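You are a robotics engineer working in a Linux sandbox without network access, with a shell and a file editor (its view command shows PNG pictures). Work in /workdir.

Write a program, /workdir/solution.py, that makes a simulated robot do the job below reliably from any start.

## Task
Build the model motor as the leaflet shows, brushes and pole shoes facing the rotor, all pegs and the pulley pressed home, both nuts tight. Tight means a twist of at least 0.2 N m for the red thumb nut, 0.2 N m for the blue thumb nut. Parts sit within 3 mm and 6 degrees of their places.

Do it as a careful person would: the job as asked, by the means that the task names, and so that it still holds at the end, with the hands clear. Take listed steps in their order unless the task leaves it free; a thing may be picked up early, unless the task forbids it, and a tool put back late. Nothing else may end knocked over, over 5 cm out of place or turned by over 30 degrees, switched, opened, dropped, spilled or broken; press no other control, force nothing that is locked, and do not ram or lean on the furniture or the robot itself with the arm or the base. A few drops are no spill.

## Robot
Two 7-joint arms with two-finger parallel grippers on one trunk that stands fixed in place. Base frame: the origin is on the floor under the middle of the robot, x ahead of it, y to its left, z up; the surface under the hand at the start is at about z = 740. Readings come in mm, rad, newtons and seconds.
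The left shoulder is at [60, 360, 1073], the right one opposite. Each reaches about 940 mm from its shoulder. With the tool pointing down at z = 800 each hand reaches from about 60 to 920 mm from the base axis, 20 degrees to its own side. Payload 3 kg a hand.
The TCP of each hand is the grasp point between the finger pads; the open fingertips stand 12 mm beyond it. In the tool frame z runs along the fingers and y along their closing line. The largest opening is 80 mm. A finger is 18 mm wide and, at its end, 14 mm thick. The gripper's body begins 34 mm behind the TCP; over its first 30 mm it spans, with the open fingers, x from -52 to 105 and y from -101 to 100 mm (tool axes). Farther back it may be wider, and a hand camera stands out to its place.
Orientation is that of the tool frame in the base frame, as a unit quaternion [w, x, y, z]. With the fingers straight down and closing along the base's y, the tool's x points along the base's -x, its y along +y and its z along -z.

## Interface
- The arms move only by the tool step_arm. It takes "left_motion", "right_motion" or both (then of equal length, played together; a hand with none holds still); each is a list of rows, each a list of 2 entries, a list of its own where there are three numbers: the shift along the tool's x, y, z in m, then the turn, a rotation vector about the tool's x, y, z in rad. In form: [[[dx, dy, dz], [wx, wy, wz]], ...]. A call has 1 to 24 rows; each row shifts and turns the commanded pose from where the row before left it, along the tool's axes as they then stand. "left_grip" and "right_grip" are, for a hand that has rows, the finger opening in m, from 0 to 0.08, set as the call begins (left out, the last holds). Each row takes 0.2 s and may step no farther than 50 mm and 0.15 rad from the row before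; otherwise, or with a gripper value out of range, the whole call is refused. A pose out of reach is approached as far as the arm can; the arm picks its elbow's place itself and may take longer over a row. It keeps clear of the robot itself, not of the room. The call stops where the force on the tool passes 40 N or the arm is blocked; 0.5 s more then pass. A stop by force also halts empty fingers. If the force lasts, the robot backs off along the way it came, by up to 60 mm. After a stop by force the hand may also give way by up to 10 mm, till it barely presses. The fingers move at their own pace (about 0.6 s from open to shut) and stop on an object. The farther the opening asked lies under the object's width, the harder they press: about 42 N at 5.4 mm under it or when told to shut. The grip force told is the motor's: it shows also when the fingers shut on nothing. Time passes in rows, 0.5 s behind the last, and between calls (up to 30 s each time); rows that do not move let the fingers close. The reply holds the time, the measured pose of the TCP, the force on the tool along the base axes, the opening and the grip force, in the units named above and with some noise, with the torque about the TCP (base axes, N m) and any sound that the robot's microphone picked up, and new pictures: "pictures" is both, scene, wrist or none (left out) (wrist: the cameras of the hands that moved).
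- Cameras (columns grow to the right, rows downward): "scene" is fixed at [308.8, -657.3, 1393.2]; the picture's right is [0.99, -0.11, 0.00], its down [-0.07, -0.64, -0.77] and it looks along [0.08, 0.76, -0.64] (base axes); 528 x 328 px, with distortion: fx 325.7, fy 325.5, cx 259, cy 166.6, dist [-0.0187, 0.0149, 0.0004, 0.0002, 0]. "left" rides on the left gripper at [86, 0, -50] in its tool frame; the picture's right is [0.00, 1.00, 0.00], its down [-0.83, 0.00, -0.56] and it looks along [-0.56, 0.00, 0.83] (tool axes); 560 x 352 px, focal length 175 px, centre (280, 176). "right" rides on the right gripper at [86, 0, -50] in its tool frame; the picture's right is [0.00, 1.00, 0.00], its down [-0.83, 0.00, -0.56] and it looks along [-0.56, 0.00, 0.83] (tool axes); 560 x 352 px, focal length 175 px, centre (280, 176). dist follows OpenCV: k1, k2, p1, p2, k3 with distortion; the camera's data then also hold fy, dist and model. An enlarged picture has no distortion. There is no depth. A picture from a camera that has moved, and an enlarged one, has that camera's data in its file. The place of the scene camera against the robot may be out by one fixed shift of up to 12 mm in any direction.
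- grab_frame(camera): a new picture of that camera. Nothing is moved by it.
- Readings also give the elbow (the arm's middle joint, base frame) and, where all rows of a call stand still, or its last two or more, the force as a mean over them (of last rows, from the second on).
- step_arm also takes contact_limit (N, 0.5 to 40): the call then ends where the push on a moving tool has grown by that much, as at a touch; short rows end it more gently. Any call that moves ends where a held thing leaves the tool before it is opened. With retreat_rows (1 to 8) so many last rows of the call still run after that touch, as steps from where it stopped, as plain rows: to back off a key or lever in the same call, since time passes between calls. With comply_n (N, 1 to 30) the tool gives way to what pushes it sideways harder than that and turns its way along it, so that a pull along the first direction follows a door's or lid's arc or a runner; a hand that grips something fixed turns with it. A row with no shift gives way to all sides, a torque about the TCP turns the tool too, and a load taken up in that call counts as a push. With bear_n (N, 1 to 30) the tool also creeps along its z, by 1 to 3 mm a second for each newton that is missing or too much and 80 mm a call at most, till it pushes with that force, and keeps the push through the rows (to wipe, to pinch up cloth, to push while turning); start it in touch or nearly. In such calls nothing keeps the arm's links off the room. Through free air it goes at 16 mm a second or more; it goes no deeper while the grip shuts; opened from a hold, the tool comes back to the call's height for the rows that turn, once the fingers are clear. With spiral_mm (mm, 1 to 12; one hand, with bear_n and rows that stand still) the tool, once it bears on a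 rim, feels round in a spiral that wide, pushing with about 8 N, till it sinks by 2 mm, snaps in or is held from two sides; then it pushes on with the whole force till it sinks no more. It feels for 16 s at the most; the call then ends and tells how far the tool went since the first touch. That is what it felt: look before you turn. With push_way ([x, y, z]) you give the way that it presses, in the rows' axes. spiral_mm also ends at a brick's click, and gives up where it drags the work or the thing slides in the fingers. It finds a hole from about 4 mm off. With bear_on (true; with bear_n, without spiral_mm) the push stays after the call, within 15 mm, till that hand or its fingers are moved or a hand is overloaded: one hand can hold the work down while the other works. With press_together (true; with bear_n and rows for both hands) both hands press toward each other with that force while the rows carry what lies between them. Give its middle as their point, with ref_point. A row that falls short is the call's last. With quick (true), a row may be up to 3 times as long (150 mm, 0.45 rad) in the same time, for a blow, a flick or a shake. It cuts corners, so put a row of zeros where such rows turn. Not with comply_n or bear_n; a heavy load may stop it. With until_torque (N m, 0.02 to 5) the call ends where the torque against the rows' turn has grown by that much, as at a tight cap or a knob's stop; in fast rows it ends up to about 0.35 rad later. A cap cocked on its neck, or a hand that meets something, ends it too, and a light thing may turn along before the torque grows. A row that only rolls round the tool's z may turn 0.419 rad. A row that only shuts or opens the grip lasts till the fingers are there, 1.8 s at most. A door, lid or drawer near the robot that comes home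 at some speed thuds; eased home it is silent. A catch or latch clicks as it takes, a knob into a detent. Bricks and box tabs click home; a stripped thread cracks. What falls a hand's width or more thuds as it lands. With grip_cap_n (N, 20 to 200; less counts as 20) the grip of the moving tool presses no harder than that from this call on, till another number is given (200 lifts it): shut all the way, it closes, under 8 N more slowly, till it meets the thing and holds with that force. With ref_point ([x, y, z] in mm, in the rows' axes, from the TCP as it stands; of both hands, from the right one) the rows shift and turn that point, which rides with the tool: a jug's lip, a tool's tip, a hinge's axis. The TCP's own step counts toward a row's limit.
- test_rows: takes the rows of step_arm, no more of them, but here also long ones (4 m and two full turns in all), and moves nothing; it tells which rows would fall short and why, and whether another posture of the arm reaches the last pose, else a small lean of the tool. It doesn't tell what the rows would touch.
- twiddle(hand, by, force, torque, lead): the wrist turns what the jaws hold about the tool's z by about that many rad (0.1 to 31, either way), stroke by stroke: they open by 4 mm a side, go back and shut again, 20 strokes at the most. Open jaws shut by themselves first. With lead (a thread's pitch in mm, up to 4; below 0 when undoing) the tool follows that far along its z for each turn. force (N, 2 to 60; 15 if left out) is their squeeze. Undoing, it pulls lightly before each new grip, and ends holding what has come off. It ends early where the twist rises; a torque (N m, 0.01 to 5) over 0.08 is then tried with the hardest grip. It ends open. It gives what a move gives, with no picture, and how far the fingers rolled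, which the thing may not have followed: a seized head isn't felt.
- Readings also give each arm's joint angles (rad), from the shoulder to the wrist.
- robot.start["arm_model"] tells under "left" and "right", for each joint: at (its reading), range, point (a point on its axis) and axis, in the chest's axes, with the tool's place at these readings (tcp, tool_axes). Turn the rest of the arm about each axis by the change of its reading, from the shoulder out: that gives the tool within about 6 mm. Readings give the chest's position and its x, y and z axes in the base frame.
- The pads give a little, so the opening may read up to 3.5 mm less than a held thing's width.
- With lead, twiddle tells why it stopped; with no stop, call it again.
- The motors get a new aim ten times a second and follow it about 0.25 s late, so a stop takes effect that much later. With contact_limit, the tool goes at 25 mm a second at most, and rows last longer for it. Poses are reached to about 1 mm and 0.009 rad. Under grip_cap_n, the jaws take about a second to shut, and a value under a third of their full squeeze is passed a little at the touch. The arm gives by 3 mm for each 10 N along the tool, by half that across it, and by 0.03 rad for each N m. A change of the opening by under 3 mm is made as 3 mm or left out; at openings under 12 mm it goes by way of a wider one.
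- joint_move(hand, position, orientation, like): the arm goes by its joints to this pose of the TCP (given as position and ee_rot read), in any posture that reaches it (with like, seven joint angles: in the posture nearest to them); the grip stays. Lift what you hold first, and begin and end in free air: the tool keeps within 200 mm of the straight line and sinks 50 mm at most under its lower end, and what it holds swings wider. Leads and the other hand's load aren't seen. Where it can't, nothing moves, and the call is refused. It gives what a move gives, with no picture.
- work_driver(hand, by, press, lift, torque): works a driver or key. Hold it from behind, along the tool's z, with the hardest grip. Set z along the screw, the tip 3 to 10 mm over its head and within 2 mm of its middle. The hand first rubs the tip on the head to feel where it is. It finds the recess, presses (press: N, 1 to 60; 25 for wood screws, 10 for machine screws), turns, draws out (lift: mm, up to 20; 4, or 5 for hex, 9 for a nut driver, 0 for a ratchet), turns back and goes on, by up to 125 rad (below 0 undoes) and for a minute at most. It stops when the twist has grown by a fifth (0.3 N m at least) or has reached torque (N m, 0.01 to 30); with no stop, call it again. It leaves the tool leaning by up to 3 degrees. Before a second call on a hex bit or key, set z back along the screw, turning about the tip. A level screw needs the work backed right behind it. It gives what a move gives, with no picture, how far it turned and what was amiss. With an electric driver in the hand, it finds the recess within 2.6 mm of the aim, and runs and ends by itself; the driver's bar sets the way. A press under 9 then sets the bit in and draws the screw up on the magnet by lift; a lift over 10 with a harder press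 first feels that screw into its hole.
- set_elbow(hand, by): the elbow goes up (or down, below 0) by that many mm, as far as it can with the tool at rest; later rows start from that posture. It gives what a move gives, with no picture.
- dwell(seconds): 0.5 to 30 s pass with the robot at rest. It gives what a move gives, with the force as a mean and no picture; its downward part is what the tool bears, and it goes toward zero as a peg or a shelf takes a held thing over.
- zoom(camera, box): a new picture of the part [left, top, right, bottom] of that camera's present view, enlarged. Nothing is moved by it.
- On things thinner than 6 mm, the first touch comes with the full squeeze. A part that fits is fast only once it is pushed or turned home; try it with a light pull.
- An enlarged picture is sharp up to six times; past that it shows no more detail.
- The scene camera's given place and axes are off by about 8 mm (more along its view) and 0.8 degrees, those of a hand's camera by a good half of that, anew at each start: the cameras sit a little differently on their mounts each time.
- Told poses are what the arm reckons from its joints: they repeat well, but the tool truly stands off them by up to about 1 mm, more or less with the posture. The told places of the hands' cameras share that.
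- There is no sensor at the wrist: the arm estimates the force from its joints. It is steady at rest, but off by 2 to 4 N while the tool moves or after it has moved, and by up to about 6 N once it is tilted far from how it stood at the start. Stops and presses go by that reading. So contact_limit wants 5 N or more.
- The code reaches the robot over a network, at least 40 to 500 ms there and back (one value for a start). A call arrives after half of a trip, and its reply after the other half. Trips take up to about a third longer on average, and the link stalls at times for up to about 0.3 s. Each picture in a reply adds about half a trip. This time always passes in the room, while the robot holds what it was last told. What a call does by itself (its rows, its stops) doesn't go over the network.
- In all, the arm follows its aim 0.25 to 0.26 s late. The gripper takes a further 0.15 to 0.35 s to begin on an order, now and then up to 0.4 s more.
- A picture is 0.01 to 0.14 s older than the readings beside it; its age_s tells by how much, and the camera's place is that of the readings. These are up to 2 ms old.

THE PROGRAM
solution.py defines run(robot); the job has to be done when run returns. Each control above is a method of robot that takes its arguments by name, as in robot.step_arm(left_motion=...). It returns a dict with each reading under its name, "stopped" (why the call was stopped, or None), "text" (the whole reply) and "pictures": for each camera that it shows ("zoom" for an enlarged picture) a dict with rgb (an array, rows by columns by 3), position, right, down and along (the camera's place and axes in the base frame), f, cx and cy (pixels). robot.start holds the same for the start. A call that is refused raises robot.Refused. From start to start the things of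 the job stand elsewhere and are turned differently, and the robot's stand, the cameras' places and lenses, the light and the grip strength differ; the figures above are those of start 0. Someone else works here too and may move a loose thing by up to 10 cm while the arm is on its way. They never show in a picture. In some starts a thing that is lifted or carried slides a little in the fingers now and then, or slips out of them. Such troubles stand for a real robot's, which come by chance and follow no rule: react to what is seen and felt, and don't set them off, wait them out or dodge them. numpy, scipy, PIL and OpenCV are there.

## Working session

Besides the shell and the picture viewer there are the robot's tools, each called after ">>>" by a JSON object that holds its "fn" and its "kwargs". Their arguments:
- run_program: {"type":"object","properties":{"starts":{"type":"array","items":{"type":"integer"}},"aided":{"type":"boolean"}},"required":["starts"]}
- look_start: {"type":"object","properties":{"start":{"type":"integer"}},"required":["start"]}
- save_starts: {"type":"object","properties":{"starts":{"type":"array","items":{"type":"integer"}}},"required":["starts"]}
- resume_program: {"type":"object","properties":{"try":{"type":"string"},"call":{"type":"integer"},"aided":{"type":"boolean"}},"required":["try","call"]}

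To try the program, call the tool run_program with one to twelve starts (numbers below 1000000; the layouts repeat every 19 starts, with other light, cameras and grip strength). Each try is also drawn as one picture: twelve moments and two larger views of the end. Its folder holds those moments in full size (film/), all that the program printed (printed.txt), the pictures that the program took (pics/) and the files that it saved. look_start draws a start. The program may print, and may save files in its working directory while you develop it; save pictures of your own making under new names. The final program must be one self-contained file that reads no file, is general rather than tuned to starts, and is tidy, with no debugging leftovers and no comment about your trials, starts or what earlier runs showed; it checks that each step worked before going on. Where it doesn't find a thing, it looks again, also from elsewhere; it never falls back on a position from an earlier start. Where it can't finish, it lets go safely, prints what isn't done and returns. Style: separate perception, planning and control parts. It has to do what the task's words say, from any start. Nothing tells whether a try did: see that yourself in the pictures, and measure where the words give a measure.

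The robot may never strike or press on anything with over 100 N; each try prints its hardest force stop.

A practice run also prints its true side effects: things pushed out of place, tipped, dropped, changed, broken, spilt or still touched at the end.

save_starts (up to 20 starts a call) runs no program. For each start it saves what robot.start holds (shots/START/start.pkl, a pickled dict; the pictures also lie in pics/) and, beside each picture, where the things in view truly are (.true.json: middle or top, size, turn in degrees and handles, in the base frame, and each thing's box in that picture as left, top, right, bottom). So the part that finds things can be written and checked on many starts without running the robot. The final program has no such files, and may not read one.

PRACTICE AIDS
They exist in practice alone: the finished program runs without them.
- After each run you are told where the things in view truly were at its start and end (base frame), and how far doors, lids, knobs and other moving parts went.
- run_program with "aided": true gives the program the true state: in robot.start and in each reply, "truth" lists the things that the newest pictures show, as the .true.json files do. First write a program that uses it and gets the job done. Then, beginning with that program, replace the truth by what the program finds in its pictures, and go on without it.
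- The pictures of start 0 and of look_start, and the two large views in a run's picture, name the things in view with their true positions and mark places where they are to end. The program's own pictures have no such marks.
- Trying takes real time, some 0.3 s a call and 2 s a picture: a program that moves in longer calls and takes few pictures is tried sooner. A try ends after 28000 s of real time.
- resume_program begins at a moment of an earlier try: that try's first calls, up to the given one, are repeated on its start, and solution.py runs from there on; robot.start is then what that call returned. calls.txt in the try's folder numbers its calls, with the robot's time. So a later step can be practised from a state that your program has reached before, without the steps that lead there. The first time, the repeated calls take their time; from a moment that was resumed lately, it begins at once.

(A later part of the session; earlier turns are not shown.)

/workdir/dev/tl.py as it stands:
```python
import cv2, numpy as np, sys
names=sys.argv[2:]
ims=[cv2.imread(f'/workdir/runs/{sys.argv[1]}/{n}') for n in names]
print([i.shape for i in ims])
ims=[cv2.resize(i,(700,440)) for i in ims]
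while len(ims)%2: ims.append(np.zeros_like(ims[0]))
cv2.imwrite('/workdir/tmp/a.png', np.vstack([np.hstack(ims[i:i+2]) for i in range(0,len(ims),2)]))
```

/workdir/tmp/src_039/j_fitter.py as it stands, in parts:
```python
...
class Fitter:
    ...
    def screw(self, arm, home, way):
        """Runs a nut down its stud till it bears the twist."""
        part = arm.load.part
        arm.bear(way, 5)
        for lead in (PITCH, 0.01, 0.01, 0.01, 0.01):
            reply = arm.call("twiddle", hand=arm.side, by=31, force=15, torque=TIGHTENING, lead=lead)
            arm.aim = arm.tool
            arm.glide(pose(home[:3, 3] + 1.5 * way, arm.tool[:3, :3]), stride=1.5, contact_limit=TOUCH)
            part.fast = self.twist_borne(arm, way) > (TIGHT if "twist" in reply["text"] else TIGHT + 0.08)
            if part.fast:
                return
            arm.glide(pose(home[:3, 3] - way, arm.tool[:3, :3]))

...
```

View /workdir/tmp/a.png

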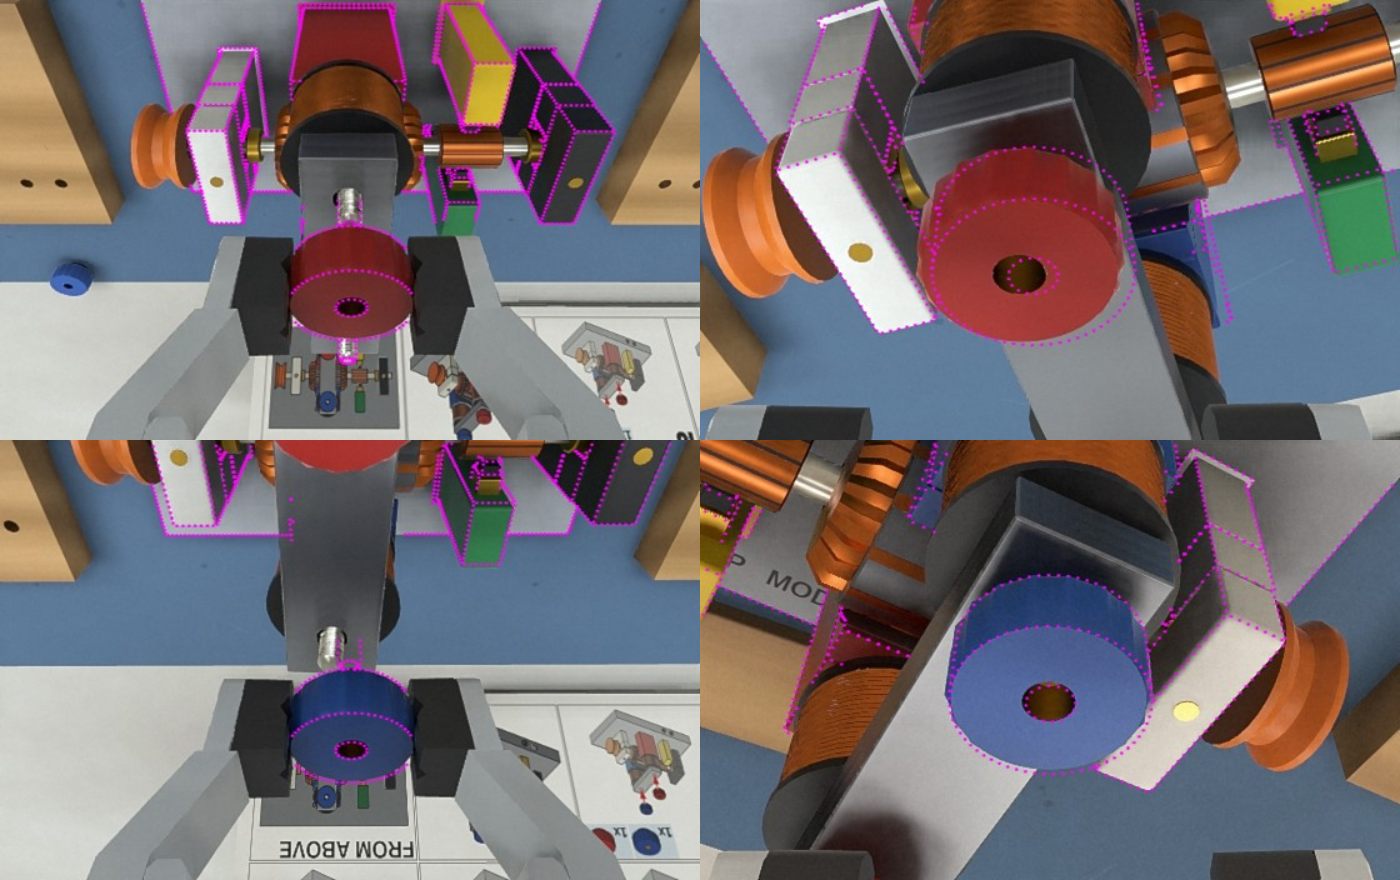

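```bash
cd /workdir/runs && W=220 ../dev/lg 039_start61 '== 12' '== 13'; for r in 034_* 039_*; do echo -n "$r: "; awk '/^== 13/{f=1} f' $r/log.txt | grep -E 'twid|  twist|  seat|^== 14|TOUCH' | sed -E 's/.*twid .*\[ *[-0-9.]+ +[-0-9.]+ +([0-9.]+) *\] F.* w [0-9.]+ (the twist)?.*rolled: ([0-9.]+).*/T\3@\1\2/; s/the twist/!/; s/  twist ([-0-9.]+).*/(\1)/; s/  seat [0-9]+ proud=([-0-9.None]+) sup ([0-9.]+).*/P\1,\2/; s/^== 14.*/\n              /; s/.*contact_limi=([0-9]).*\[ *[-0-9.]+ +[-0-9.]+ +([0-9.]+) *\] F.*TOUCH.*/t\2/' | tr '\n' ' '; echo; done
```

```text
== 12 bridge call 902
  picking bridge 4s r w24 tcp[  0. -28.  14.] tilt1 str0.0 at[557. -22. 754.]
 903 1269.6 join l  [614.2 264.9 956.4] F [ 1.1 -1.4  0.7] w 45.3 
 904 1272.6 join l  [ 450.4  639.3 1009.6] F [ 2.1 -0.4  1.9] w 45.3 
 905 1275.3 join r  [557.4 -23.4 838.7] F [ 1.3 -0.6  0.4] w 24.0 
 906 1276.5 step r right_grip=0.032 [557.7 -23.9 838.8] F [ 0.8 -0.3  0.3] w 32.0 
  look 908 True sup 0.81/197 [ 0.1 -0.2 -0.6][-0.1  0.6 -0.1]
 909 1278.8 step r  [557.5 -22.7 792.8] F [-0.4  1.2  0.9] w 32.0 
  look 911 True sup 0.83/188 [ 0.2 -0.4 -0.4][-0.  -0.2  0.6]
 912 1282.5 step r contact_limi=7.0 [557.2 -22.5 753.6] F [ 0.4 -0.3  1.3] w 32.0 
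 913 1283.6 step r right_grip=0.0 [557.  -22.5 753.5] F [ 0.3 -0.2  1.3] w 23.6 
 914 1285.0 step r contact_limi=16 [557.2 -22.7 765.7] F [ 0.9 -0.2 -3.7] w 23.6 
 915 1286.4 step r  [557.8 -22.  799. ] F [ 0.6 -0.2 -1.7] w 23.6 
  load 917 slid=False sup 0.85/152 [0.2 0.  0.1][ 0.1 -0.6 -0.1]
  placing bridge 0s r w24 tcp[ -0. -28.  14.] tilt1 str0.0 at[ 423. -160.  860.]
 918 1288.9 step r  [557.3 -22.1 863.4] F [-1.1  0.1 -1.4] w 23.6 
 919 1293.8 join r  [ 422.8 -159.3  955.2] F [ 1.1  0.  -0.9] w 23.6 
 920 1294.8 step r  [ 423.3 -159.2  925.4] F [-0.3 -0.4 -1.2] w 23.6 
  load 922 slid=False sup 0.87/152 [-0.1  0.1  0. ][ 0.1 -0.3 -0. ]
  motor 923 True sup 0.66/807 [0.6 0.  0.1][ 0.1  0.  -0.1] [ 450.82 -150.17  761.68]
 924 1299.1 step r contact_limi=7.0 [ 422.8 -160.6  885.6] F [ 0.7 -0.8 -1.1] w 23.6 
  load 926 slid=False sup 0.89/151 [-0. -0.  0.][ 0.  -0.1  0. ]
  motor 927 True sup 0.60/923 [-0.  -0.1 -0. ][-0. -0.  0.] [ 450.74 -150.19  761.63]
 928 1303.1 step r contact_limi=7.0 [ 423.2 -159.6  872.6] F [ 0.1 -0.5 -1.6] w 23.6 
 929 1305.3 step r contact_limi=9.0 [ 423.7 -159.   859.8] F [-0.1  0.4  1.3] w 23.6 row 7: TOUCH
 930 1306.8 step r right_grip=0.032 [ 423.7 -159.   859.8] F [0.7 0.4 1.2] w 31.6 
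 931 1308.3 step r  [ 422.6 -160.1  900. ] F [0.6 0.  0.8] w 31.6 
  seat 934 proud=6.72 sup 0.49 0.65 base [ 0.  -0.2  0.1][ 0. -0.  0.] felt [-1.   0.6 -0.5]
  regripping bridge 2s l w24 tcp[ 0.  0. 14.] tilt0 str0.0 at[ 451. -160.  866.]
 935 1315.5 join r  [ 449.8 -640.5 1009.9] F [ 0.1  0.2 -0.6] w 31.6 
 936 1318.4 join l  [622.8 273.9 992.4] F [ 0.4 -2.   0.1] w 45.3 
 937 1321.2 join l  [ 450.8 -159.3  950.8] F [ 0.2 -0.4  1.3] w 45.3 
 938 1323.1 step l left_grip=0.032 [ 450.  -160.   950.7] F [1. 0. 1.] w 32.3 
  look 940 True sup 0.56/182 [-0.3  0.5 -2. ][-0.4 -1.7 -0.3]
 941 1325.5 step l  [ 449.3 -159.   904.7] F [0.8 0.9 0.4] w 32.3 
  look 943 True sup 0.61/171 [ 0.8  0.5 -0.6][ 0.2 -1.9 -0. ]
 944 1329.3 step l contact_limi=7.0 [ 450.  -159.5  863.3] F [1.  0.  3.3] w 32.3 
 945 1330.5 step l left_grip=0.0 [ 450.  -159.6  863.3] F [ 1.3 -0.5  2.7] w 23.3 
 946 1331.8 step l contact_limi=9.0 [ 450.  -159.6  863.3] F [ 1.4 -1.6  3.2] w 23.3 row 3: TOUCH
 947 1333.0 step l left_grip=0.032 [ 450.  -159.6  863.3] F [ 1.3 -1.3  3.1] w 32.3 
 948 1334.6 step l  [ 448.3 -159.7  902.8] F [ 1.2 -0.2 -0.7] w 32.3 
  seat 951 proud=1.91 sup 0.62 0.59 base [-0.6 -0.3 -0. ][-0.   0.2  0.1] felt [-0.4  0.5  4.2]
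  regripping bridge 2s l w24 tcp[ 0.  0. 14.] tilt0 str0.0 at[ 450. -160.  861.]
 952 1343.3 join l  [ 450.3 -160.   946.1] F [ 0.5 -1.1 -0.2] w 32.3 
 953 1344.0 step l left_grip=0.032 [ 450.3 -159.9  946.2] F [ 0.7 -1.1  0.2] w 32.3 
  look 955 True sup 0.95/165 [-0.3 -0.2 -4.5][-0.6  1.3 -0.5]
 956 1346.4 step l  [ 450.3 -159.3  897.1] F [ 1.  -0.7  1.9] w 32.3 
  look 958 True sup 0.68/147 [0.1 0.1 0.3][ 0.4 -0.2 -0.1]
 959 1350.1 step l contact_limi=7.0 [ 450.9 -160.   856.1] F [ 1.  -0.4  2.4] w 32.3 
 960 1351.3 step l left_grip=0.0 [ 450.9 -160.1  856.1] F [ 1.2 -0.8  1.4] w 23.6 
 961 1352.1 step l contact_limi=9.0 [ 450.9 -160.   856.1] F [ 0.3 -0.5  1.5] w 23.6 
 962 1353.5 step l left_grip=0.032 [ 450.9 -160.   856.1] F [ 0.8 -0.7  1.6] w 31.6 
 963 1355.1 step l  [ 451.1 -160.4  896.2] F [ 1.  -1.4 -0.5] w 31.6 
  seat 966 proud=-0.92 sup 0.57 0.58 base [-0.   0.1 -0.1][-0.1 -0.3 -0. ] felt [ 0.3 -0.1 -2.3]
034_start42: t875.2 T16.755@872.8 (-0.05) T15.708@868.9 (-0.03) T5.428@870.3! (0.06) T0.593@870.5! (0.27) P-0.23,0.70                 t875.1 T16.93@872.3 (-0.04) T15.708@869.7 (-0.01) T4.8@869.7! (0.54) P0.38,0.74 
034_start43: t874.8 T20.246@870.9 (0.02) T15.533@868.4 (-0.0) T2.775@870.1! (0.29) P-0.26,0.69                 t878.3 T17.279@873.6 (0.04) T15.533@868.6 (0.03) T15.708@871.5 (0.31) P-0.02,0.76 
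034_start44: T17.104@872.4 (0.0) T15.708@868.6 (-0.02) T5.306@870.9! (0.53) P0.2,0.68                 t878.1 T17.628@874.3 (0.07) T15.533@871.1 (-0.02) T10.908@871.4 (0.44) P0.2,0.70 
034_start45: t875.6 T19.897@872.2 (0.02) T15.533@870.4 (0.01) T2.601@871.2! (0.34) P0.18,0.76                 t874.7 T20.595@870.6 (0.04) T15.533@869.7 (-0.01) T5.585@870.5! (0.44) P0.31,0.74 
034_start46: t875.9 T19.897@874.3 (-0.04) T15.533@868.5 (-0.03) T2.67@870.! (0.38) P0.56,0.74                 t875.8 T20.246@873.8 (0.0) T15.533@869.3 (0.08) T1.484@871.4! (0.36) P0.28,0.70 
034_start47: t875.7 T20.595@873. (-0.0) T15.533@868.6 (-0.04) T1.798@871.3! (0.33) P1.06,0.69                 t875.3 T16.93@873.5 (0.1) T15.533@870. (-0.03) T5.585@869.6! (0.4) P-0.7,0.73 
034_start48: 
034_start49: T20.246@875. (0.03) T15.533@871.7 (-0.03) T2.374@872.6! (0.43) P-0.18,0.81                 t875.9 T17.279@874.6 (-0.02) T15.533@868.9 (0.0) T8.011@871.6! (0.36) P0.34,0.71 
034_start50: t875.4 T20.42@872.3 (0.0) T15.708@868.8 (0.09) T15.533@874.3 t868.2 (0.07) T15.533@874.4 (0.11) T15.708@874.4 (0.31) P0.08,0.74 T5.114@870.1! (0.54) P0.55,0.74                 t876.1 T16.93@873.9 (0.11) T15.533@870.4 (0.03) T13.09@871.9! (0.43) P-0.37,0.71 
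034_start53: t875.7 T20.595@872.1 (0.01) T15.533@869.3 (0.0) T1.484@870.6! (0.31) P0.81,0.75                 t878.2 T20.42@871.7 (0.0) T15.533@868.4 (-0.04) T1.484@870.5! (0.43) P0.56,0.74 
039_start51: t875.1 T20.595@872.8 (-0.01) T15.533@870.1 (0.02) T1.902@870.2! (0.4) P0.69,0.73                 T20.42@874.8 (0.01) T15.533@871.9 (-0.01) T4.381@874.! (0.39) P0.34,0.70 
039_start52: T17.279@875.4 (0.0) T15.533@871. (0.05) T8.727@870.8! (0.45) P0.29,0.65                 t875.7 T17.628@874.5 (-0.06) T15.533@868.6 (0.02) T8.29@870.3 (0.17) T17.104@871.8 (0.2) T12.392@870.9 (0.32) P-0.27,0.76 
039_start54: t875.5 T17.104@873.5 (-0.02) T15.533@868.6 (-0.05) T15.533@872.7 (0.14) T12.566@872.5 (0.36) P0.79,0.73                 t874.8 T17.628@874. (-0.15) T15.533@868.9 (-0.09) T7.208@870.7! (0.35) P0.12,0.69 
039_start55: t875.6 T17.279@874.4 (-0.03) T15.533@869.6 (0.02) T5.585@871.2! (0.33) P-0.28,0.69                 t875.1 T17.104@872.3 (0.09) T15.533@868.6 (-0.06) T8.482@870.7! (0.4) P-0.46,0.77 
039_start56: t875. T20.42@872.1 (-0.01) T15.533@869.4 (-0.01) T1.868@870.8! (0.37) P0.55,0.75                 t876.1 T17.279@874.2 (0.0) T15.533@869.1 (-0.04) T6.144@870.4! (0.28) P0.49,0.76 
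039_start57: t875.1 T20.42@871.7 (-0.03) T15.533@869.9 t868.6 (0.0) T2.496@870.4! (0.35) P-0.04,0.69                 t876.2 T17.279@874.6 (-0.03) T15.533@871.9 (-0.0) T4.538@871.4! (0.5) P-0.1,0.69 
039_start58: t875.4 T16.581@874.2 (-0.0) T16.232@869. (0.02) T5.533@870.8! (0.39) P0.02,0.68                 t875.3 T20.42@872.4 (0.03) T15.533@869.1 (-0.01) T4.747@871.1! (0.42) P-0.18,0.75 
039_start59: T20.595@872.7 (0.09) T15.533@869.6 (0.06) T1.466@870.6! (0.43) P-0.64,0.76                 t874.8 T16.93@872.8 (0.05) T15.533@869.4 (0.01) T4.8@869.3! (0.47) P-0.18,0.62 
039_start60: t875.8 T17.279@873.7 (0.02) T15.533@869.7 (0.05) T8.552@871.! (0.34) P-0.24,0.67                 t875. T17.453@874. (-0.01) T15.533@869.1 (0.1) T7.243@870.4! (0.33) P-0.88,0.73 
039_start61: t877.8 T16.93@874.1 (0.06) T9.128@868.5! (0.59) P1.97,0.33                 t879.3 T1.047@875.7 t875.6 t876. T17.279@874. (0.07) T15.533@868.9 (-0.03) T4.817@871.4! (0.34) P0.14,0.76 
```

```bash
cd /workdir/runs && python3 ../dev/tl.py 039_start61 v0927_motor.jpg v0934_seat.jpg v0943_look.jpg v0951_seat.jpg v0958_look.jpg v0966_seat.jpg; sed -n 1,343p ../src/i_lookout.py
```

```text
[(352, 560, 3), (352, 560, 3), (352, 560, 3), (352, 560, 3), (352, 560, 3), (352, 560, 3)]


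# ======================================================================================
# Perception with the arms: surveys of the table and close looks
# ======================================================================================

SURVEY_HEIGHT = TABLE + 380
SURVEY_SPOTS = [(660, 480), (430, 480), (430, 160), (660, 160)]
BASE_AREA = ((300, 750), (-400, 400))
LEAFLET_AREA = ((520, 950), (-400, 400))
DOUBTFUL = 0.3
RISEN = 1.4


def area_around(point, reach):
    return (point[0] - reach, point[0] + reach), (point[1] - reach, point[1] + reach)


def looking_at(point, distance, yaw, tilt=0.0):
    """The tool pose whose camera has a point in the middle of its picture."""
    attitude = turn("z", yaw) @ turn("y", tilt) @ DOWN
    camera = attitude @ NOMINAL_MOUNT
    return pose(point - distance * camera[:3, 2] - camera[:3, 3]) @ attitude


def looking_down_from(eye):
    """The tool pose for a wide view of the table under a point."""
    attitude = turn("y", 21) @ DOWN
    return pose(eye - carry(attitude, NOMINAL_MOUNT[:3, 3])) @ attitude


class Lookout:
    """Keeps the scene true to what the hand cameras show."""

    def __init__(self, scene, mover):
        self.scene, self.mover, self.planner = scene, mover, mover.planner
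        self.rounds = 0

    def panoramas_from(self, arm, eyes):
        """Wide views from those of the points that the arm gets to, if need be drawn in towards its shoulder."""
        views = []
        for eye in eyes:
            inward = unit((arm.kinematics.points[0] - eye) * (1, 1, 0))
            if self.mover.visit(arm, [looking_down_from(eye + step * inward) for step in (0, 40, 80, 130, -50)]):
                views.append(arm.panorama())
        return views

    def panoramas(self):
        """Views of the whole table, as (arm, view); every round takes them from other places."""
        offset = np.array([(0, 0, 0), (-35, -70, -30), (25, 60, 0), (-60, 30, -50)][self.rounds % 4])
        self.rounds += 1
        taken = []
        for side in ("left", "right"):
            arm = self.mover.take_turn(side)
            eyes = [offset + (x, SIGN[side] * y, SURVEY_HEIGHT) for x, y in SURVEY_SPOTS]
            taken += [(arm, view) for view in self.panoramas_from(arm, eyes)]
        return taken

    def first_survey(self):
        """Finds the leaflet and the base, measures the cameras on the base, and finds everything else."""
        scene, mistaken = self.scene, []
        for _ in range(3):
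            taken = self.panoramas()
            views = [view for _, view in taken]
            self.find_leaflet(views)
            belief, frame = max((find(scene.base, [view], BASE_AREA, scene.bodies() + mistaken) for view in views), key=first)
            if belief < 0.15:
                continue
            scene.base.frame = frame
            if not self.calibrate(self.mover.arms["left"], taken):
                mistaken = [] if mistaken else [scene.base.body]
            elif self.calibrate(self.mover.arms["right"], taken):
                self.find_leaflet(views)
                return self.search(views, self.job_area())
            scene.base.frame = None
        raise Trouble("the base was not found")

    def job_area(self):
        x, y, _ = self.scene.base.middle if self.scene.base.frame is not None else self.scene.base.last_seen
        return (x - 290, x + 280), (y - 520, y + 520)

    def find_leaflet(self, views):
        foot = Thing("leaflet", leaflet_foot_shape(), [(Z, 5.2)], [np.eye(4)])
        foot.headings = (-40, 40)
        finds = [find(foot, [view], LEAFLET_AREA, []) for view in views if view.camera[0, 3] > 550]
        frames = [fit_pose(foot.shape, views, frame @ shift(y=k * LEAFLET_PANEL), (4, 4, 0.1, 0.1, 0.1, 1))
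                  for belief, frame in sorted(finds, key=first)[-3:] if belief > 0.1 for k in range(-2, 3)]
        if frames:
            frame = max(frames, key=lambda place: edge_support(foot.shape, views, place, (), 1.2)[0])
            self.scene.fixtures = [Thing("leaflet", leaflet_shape(), [], [], frame)]

    def calibrate(self, arm, taken):
        """Measures how the camera sits on the hand from several views of the base. True if they agree."""
        base = self.scene.base
        self.mover.take_turn(arm.side)
        views = []
        for yaw, tilt, distance in ((0, 0, 330), (0, 34, 220), (-90, 0, 180), (0, 0, 150), (45, 0, 180)):
            if self.mover.visit(arm, [looking_at(base.frame[:3, 3], distance, SIGN[arm.side] * yaw * (1 + share) / 2,
                                                 share * tilt) for share in (1, 0.7, 0.4, 0)]):
                half = arm.picture_size / 2 / min(6, distance / 75)
                views.append(arm.picture([*(arm.picture_size / 2 - half), *(arm.picture_size / 2 + half)]))
        if len(views) < 3:
            return False
        wide = [view for by, view in taken if by is arm]
        onto_base, fits = views_onto(base.middle, wide), []
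        for offset in itertools.product((0, 12, -12), repeat=2):
            fits += [fit_mount(base.shape, views, onto_base, shift(*offset) @ base.frame @ other, arm.mount)
                     for other in BASE_LOOK_ALIKES]
            support, mount, frame = max(fits, key=first)
            if support > 0.7:
                break
        if support < SURE:
            return False
        arm.mount, base.frame = mount, frame
        for view in wide:
            view.camera = view.tool @ mount
        return True

    def held(self):
        return [arm.load.part for arm in self.mover.arms.values() if arm.load]

    def search(self, views, area):
        """Looks for the things whose places are not known, the large ones first; unsure finds get a closer look."""
        scene = self.scene
        if scene.base.frame is None:
            self.search_motor(views, area)
        parts = sorted((part for part in scene.parts if not part.mounted), key=lambda part: -part.shape.radius)
        missing = [thing for thing in scene.holders + parts if thing.frame is None]
        for thing in missing:
            belief, frame = find(thing, views, area, scene.bodies())
            if belief > SURE:
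                self.accept(thing, frame)
        for thing in [thing for thing in missing if thing.frame is None]:
            mistaken = []
            while thing.frame is None and len(mistaken) < 2:
                belief, frame = find(thing, views, area, scene.bodies() + mistaken)
                if belief < DOUBTFUL:
                    break
                mistaken.append((thing.shape, frame))
                frame = self.confirm(thing, frame) if belief < SURE else frame
                if frame is not None:
                    self.accept(thing, frame)

    def confirm(self, thing, frame):
        """Looks at a supposed find from two sides; gives its better pose, or None if it is not there."""
        shape, others, views = thing.shape, self.scene.bodies(), []
        middle = carry(frame, shape.middle)
        arm = self.mover.free_arm(middle)
        for yaw in (-35, 35):
            if self.mover.visit(arm, [looking_at(middle, distance + shape.radius, yaw * share, tilt)
                                      for distance in (150, 210) for share in (1, 0.5) for tilt in (15, 0)]):
                views.append(arm.picture_of(carry(frame, shape.corners), 15))
        if not views:
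            return None
        frame = fit_pose(shape, views, frame, (3, 3, 3, 5, 5, 5), (4, 3, 2, 1.2, 0.8), others)
        sound = edge_support(shape, views, frame, others)[0] > 0.45 and overlap(shape, frame, others) < 4
        return out_of_table(shape, frame) if sound else None

    def reconsider(self, part):
        """Takes a fresh look at a part's surroundings, and a close one at the part."""
        self.look_around(part.middle)
        frame = None if part.frame is None else self.confirm(part, part.frame)
        if frame is not None:
            part.frame = frame

    def search_motor(self, views, area):
        scene = self.scene
        belief, frame = find(scene.motor(), views, area, [thing.body for thing in scene.things(*scene.mounted())])
        if belief > DOUBTFUL:
            scene.move_base(frame)

    def accept(self, thing, frame):
        """Notes a find; the rotor and the pulley come on rests of their own."""
        thing.frame = frame
        rests = {"rotor": rotor_rest_shape, "pulley": pulley_rest_shape}
        if thing.name in rests and thing.corners[:, 2].min() > TABLE + 2.5 and abs(frame[2, 0]) < 0.2:
            name = f"{thing.name} rest"
            others = [fixture for fixture in self.scene.fixtures if fixture.name != name]
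            level = frame_from(frame[:3, 3], np.cross(UP, frame[:3, 0]), UP)
            self.scene.fixtures = others + [Thing(name, rests[thing.name](), [], [], level)]

    def review(self, views):
        """Refits what the views show well, and forgets the places of things that have gone from there."""
        scene = self.scene
        for thing in [scene.motor(), *scene.holders, *scene.loose(*self.held())]:
            is_motor = thing.name == "motor"
            seeing = views_onto(thing.middle, views) if thing.frame is not None else []
            others = scene.bodies(*([scene.base, *scene.mounted()] if is_motor else [thing]))
            if not seeing or edge_support(thing.shape, seeing, thing.frame, others)[1] < 1.5 * min(thing.shape.radius, 50):
                continue
            spread = (2, 2, 0.2, 0.2, 0.2, 2) if thing.lies_at_rest() else (2, 2, 2, 3, 3, 3)
            frame = fit_pose(thing.shape, seeing, thing.frame, spread, (3, 2, 1.2), others)
            if edge_support(thing.shape, seeing, frame, others, 1.2)[0] < 0.4:
                (scene.forget_motor if is_motor else thing.forget)()
            elif is_motor:
                scene.move_base(frame)
            else:
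                thing.frame = out_of_table(thing.shape, frame)

    def look_around(self, point):
        """Takes a fresh look at the surroundings of a point."""
        arm = self.mover.free_arm(point)
        x, y = np.clip(point[0], 400, 640), SIGN[arm.side] * max(SIGN[arm.side] * point[1], -130)
        views = self.panoramas_from(arm, [np.array([x + dx, y + dy, SURVEY_HEIGHT - 40])
                                          for dx, dy in ((-25, 90), (25, -90))])
        if not views:
            return
        self.review(views)
        self.search(views, area_around(point, 200))

    def look_everywhere(self):
        views = [view for _, view in self.panoramas()]
        self.review(views)
        self.search(views, self.job_area())

    def locate(self, thing):
        """Makes sure that the places of a thing and of the motor are known."""
        both = thing, self.scene.base
        for sought in both:
            if sought.frame is None and sought.last_seen is not None:
                self.look_around(sought.last_seen)
            if sought.frame is None:
                self.look_everywhere()
        for sought in both:
            if sought.frame is None:
                raise Trouble(f"the {sought.name} was not found")

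    def close_look(self, arm, part, views, spread=None):
        """Adds a close picture of a part to the views and refits it. True if the part is where it was thought."""
        views.append(arm.picture_of(part.corners))
        if spread is None:
            spread = (2, 2, 0.4, 0.5, 0.5, 3) if part.lies_at_rest() else (2, 2, 2, 4, 4, 4)
        others = self.scene.bodies(part)
        frame = fit_pose(part.shape, views, part.frame, spread, others=others)
        if edge_support(part.shape, views[-1:], frame, others)[0] < DOUBTFUL:
            return False
        part.frame = frame
        return True

    def check_load(self, arm):
        """Measures how a part sits in the jaws. True if that is not as it was thought."""
        load, part = arm.load, arm.load.part
        in_tool = inverse(load.grasp.tool)
        pivot = carry(in_tool, load.grasp.contact)
        others = self.scene.bodies(part)

        def fitted(play, start=(0, 0, 0)):
            return fit_in_jaws(part.shape, view, others, in_tool, pivot, play, start)

        view = arm.picture_of(part.corners, 5)
        (support, found), (freely, slid) = fitted((0.3, 0.7)), fitted((3, 6))
        if max(support, freely) < 0.5:
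            view = arm.picture_of(part.corners, 25)
            (support, found), (freely, slid) = fitted((0.3, 0.7)), fitted((3, 6))
            for angles in ((0, -10, 10, -20, 20), range(30, 340, 15)):
                starts = itertools.product((-6, 0, 6), (-6, 0, 6, 12), angles if max(support, freely) < 0.5 else ())
                freely, slid = max([(freely, slid)] + [fitted((3, 6), start) for start in starts], key=first)
        load.in_doubt = max(support, freely) < 0.33
        distance, angle = gap(pose(-pivot) @ slid @ inverse(found) @ pose(pivot), np.eye(4))
        has_slid = freely > 1.15 * support + 0.02 and (distance > 1.2 or angle > 1.5)
        in_tool = slid if has_slid else found
        reversed_ = part.name == "pulley" and not bore_is_as_thought(view, view.tool @ in_tool)
        tool = inverse(in_tool @ turn("z", 180 * reversed_))
        if not load.in_doubt:
            load.grasp = Grasp(tool, load.grasp.width, carry(tool, pivot), load.grasp.cost)
            part.frame = arm.tool @ inverse(tool)
        return has_slid or reversed_ or load.in_doubt

    def refit_motor(self, views):
        """Fits the motor to close views; more widely, and to the last alone, if it has been shoved. True if it fits."""
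        scene = self.scene
        motor, others = scene.motor(), scene.bodies(scene.base, *scene.mounted())

        def fitted(some, start, spread, reaches):
            level = frame_from((*start[:2, 3], TABLE + BASE_HEIGHT), start[:3, 1] * (1, 1, 0), UP)
            frame = fit_pose(motor.shape, some, level, spread, reaches, others)
            return edge_support(motor.shape, views[-1:], frame, others)[0], frame

        support, frame = fitted(views, motor.frame, (1.5, 1.5, 0.4, 0.1, 0.1, 0.5), (2.5, 2, 1.2, 0.8, 0.6))
        if support < 0.5:
            shoved = max((fitted(views[-1:], motor.frame @ shift(*offset), (4, 4, 0.4, 0.1, 0.1, 2), (4, 3, 2, 1.2, 0.8))
                          for offset in ((0, 0), (-5, 0), (5, 0), (-10, 0), (0, -5), (0, 5))), key=first)
            support, frame = shoved if shoved[0] > support + 0.1 else (support, frame)
        if support > DOUBTFUL:
            scene.move_base(frame)
        return support > DOUBTFUL

    def check_motor(self, arm, part, views):
        """Adds a picture of a part's seat to the views and refits the motor. True if it is about where it was thought."""
        seat = carry(self.scene.seat_of(part), part.shape.corners)
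        views.append(arm.picture_of(seat[seat[:, 2] < seat[:, 2].min() + 35], 40))
        return self.refit_motor(views)

    def measure_seating(self, arm, part):
        """How far a part that was let go stands proud of its seat, or None if it is not there."""
        scene = self.scene
        view = arm.picture_of(part.corners, 16)
        if not self.refit_motor([view, arm.picture_of(scene.base.corners)]):
            return None
        seat, others = scene.seat_of(part), scene.bodies(part)

        def standing(out):
            return seat @ pose(-out * part.way)

        def fitted(out, play):
            def in_camera(values, _):
                return inverse(view.camera) @ standing(out + values[0]) @ pose(values[1:])

            values = align(part.shape, [view], in_camera, (2, play, play, play), (2, 1.2, 0.8, 0.6), others)
            frame = standing(out + values[0]) @ pose(values[1:])
            return edge_support(part.shape, [view], frame, others)[0], out + values[0]

        for play in (0.15, 0.8):
            support, proud = max(fitted(out, play) for out in np.arange(0, part.travel + 2, 2.5))
            if support > DOUBTFUL:
                part.frame = standing(proud)
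                return proud
        return None

    def inspect(self, part, yaws=(0, 80, -80, 160)):
        """Goes to measure a part's seating, from one side after another till it is seen there."""
        for yaw in yaws:
            middle = carry(self.scene.seat_of(part), part.shape.middle)
            arm = self.mover.free_arm(middle)
            if self.mover.visit(arm, [looking_at(middle, distance + part.shape.radius, yaw) for distance in (130, 160, 190)]):
                proud = self.measure_seating(arm, part)
                if proud is not None:
                    return proud
        return None

    def is_flush(self, part):
        """Whether a part is down on its seat. From two opposite sides, its sideways play cancels out."""
        readings = [self.inspect(part, (yaw, yaw / 2, 0)) for yaw in (80, -80)]
        return None not in readings and np.mean(readings) < RISEN

    def check_seating(self, arm, part):
        """As measure_seating, but looks again from elsewhere before it gives None."""
        proud = self.measure_seating(arm, part)
        if proud is not None:
            return proud
        self.look_around(self.scene.base.middle)
        self.locate(self.scene.base)
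        return self.inspect(part)
```

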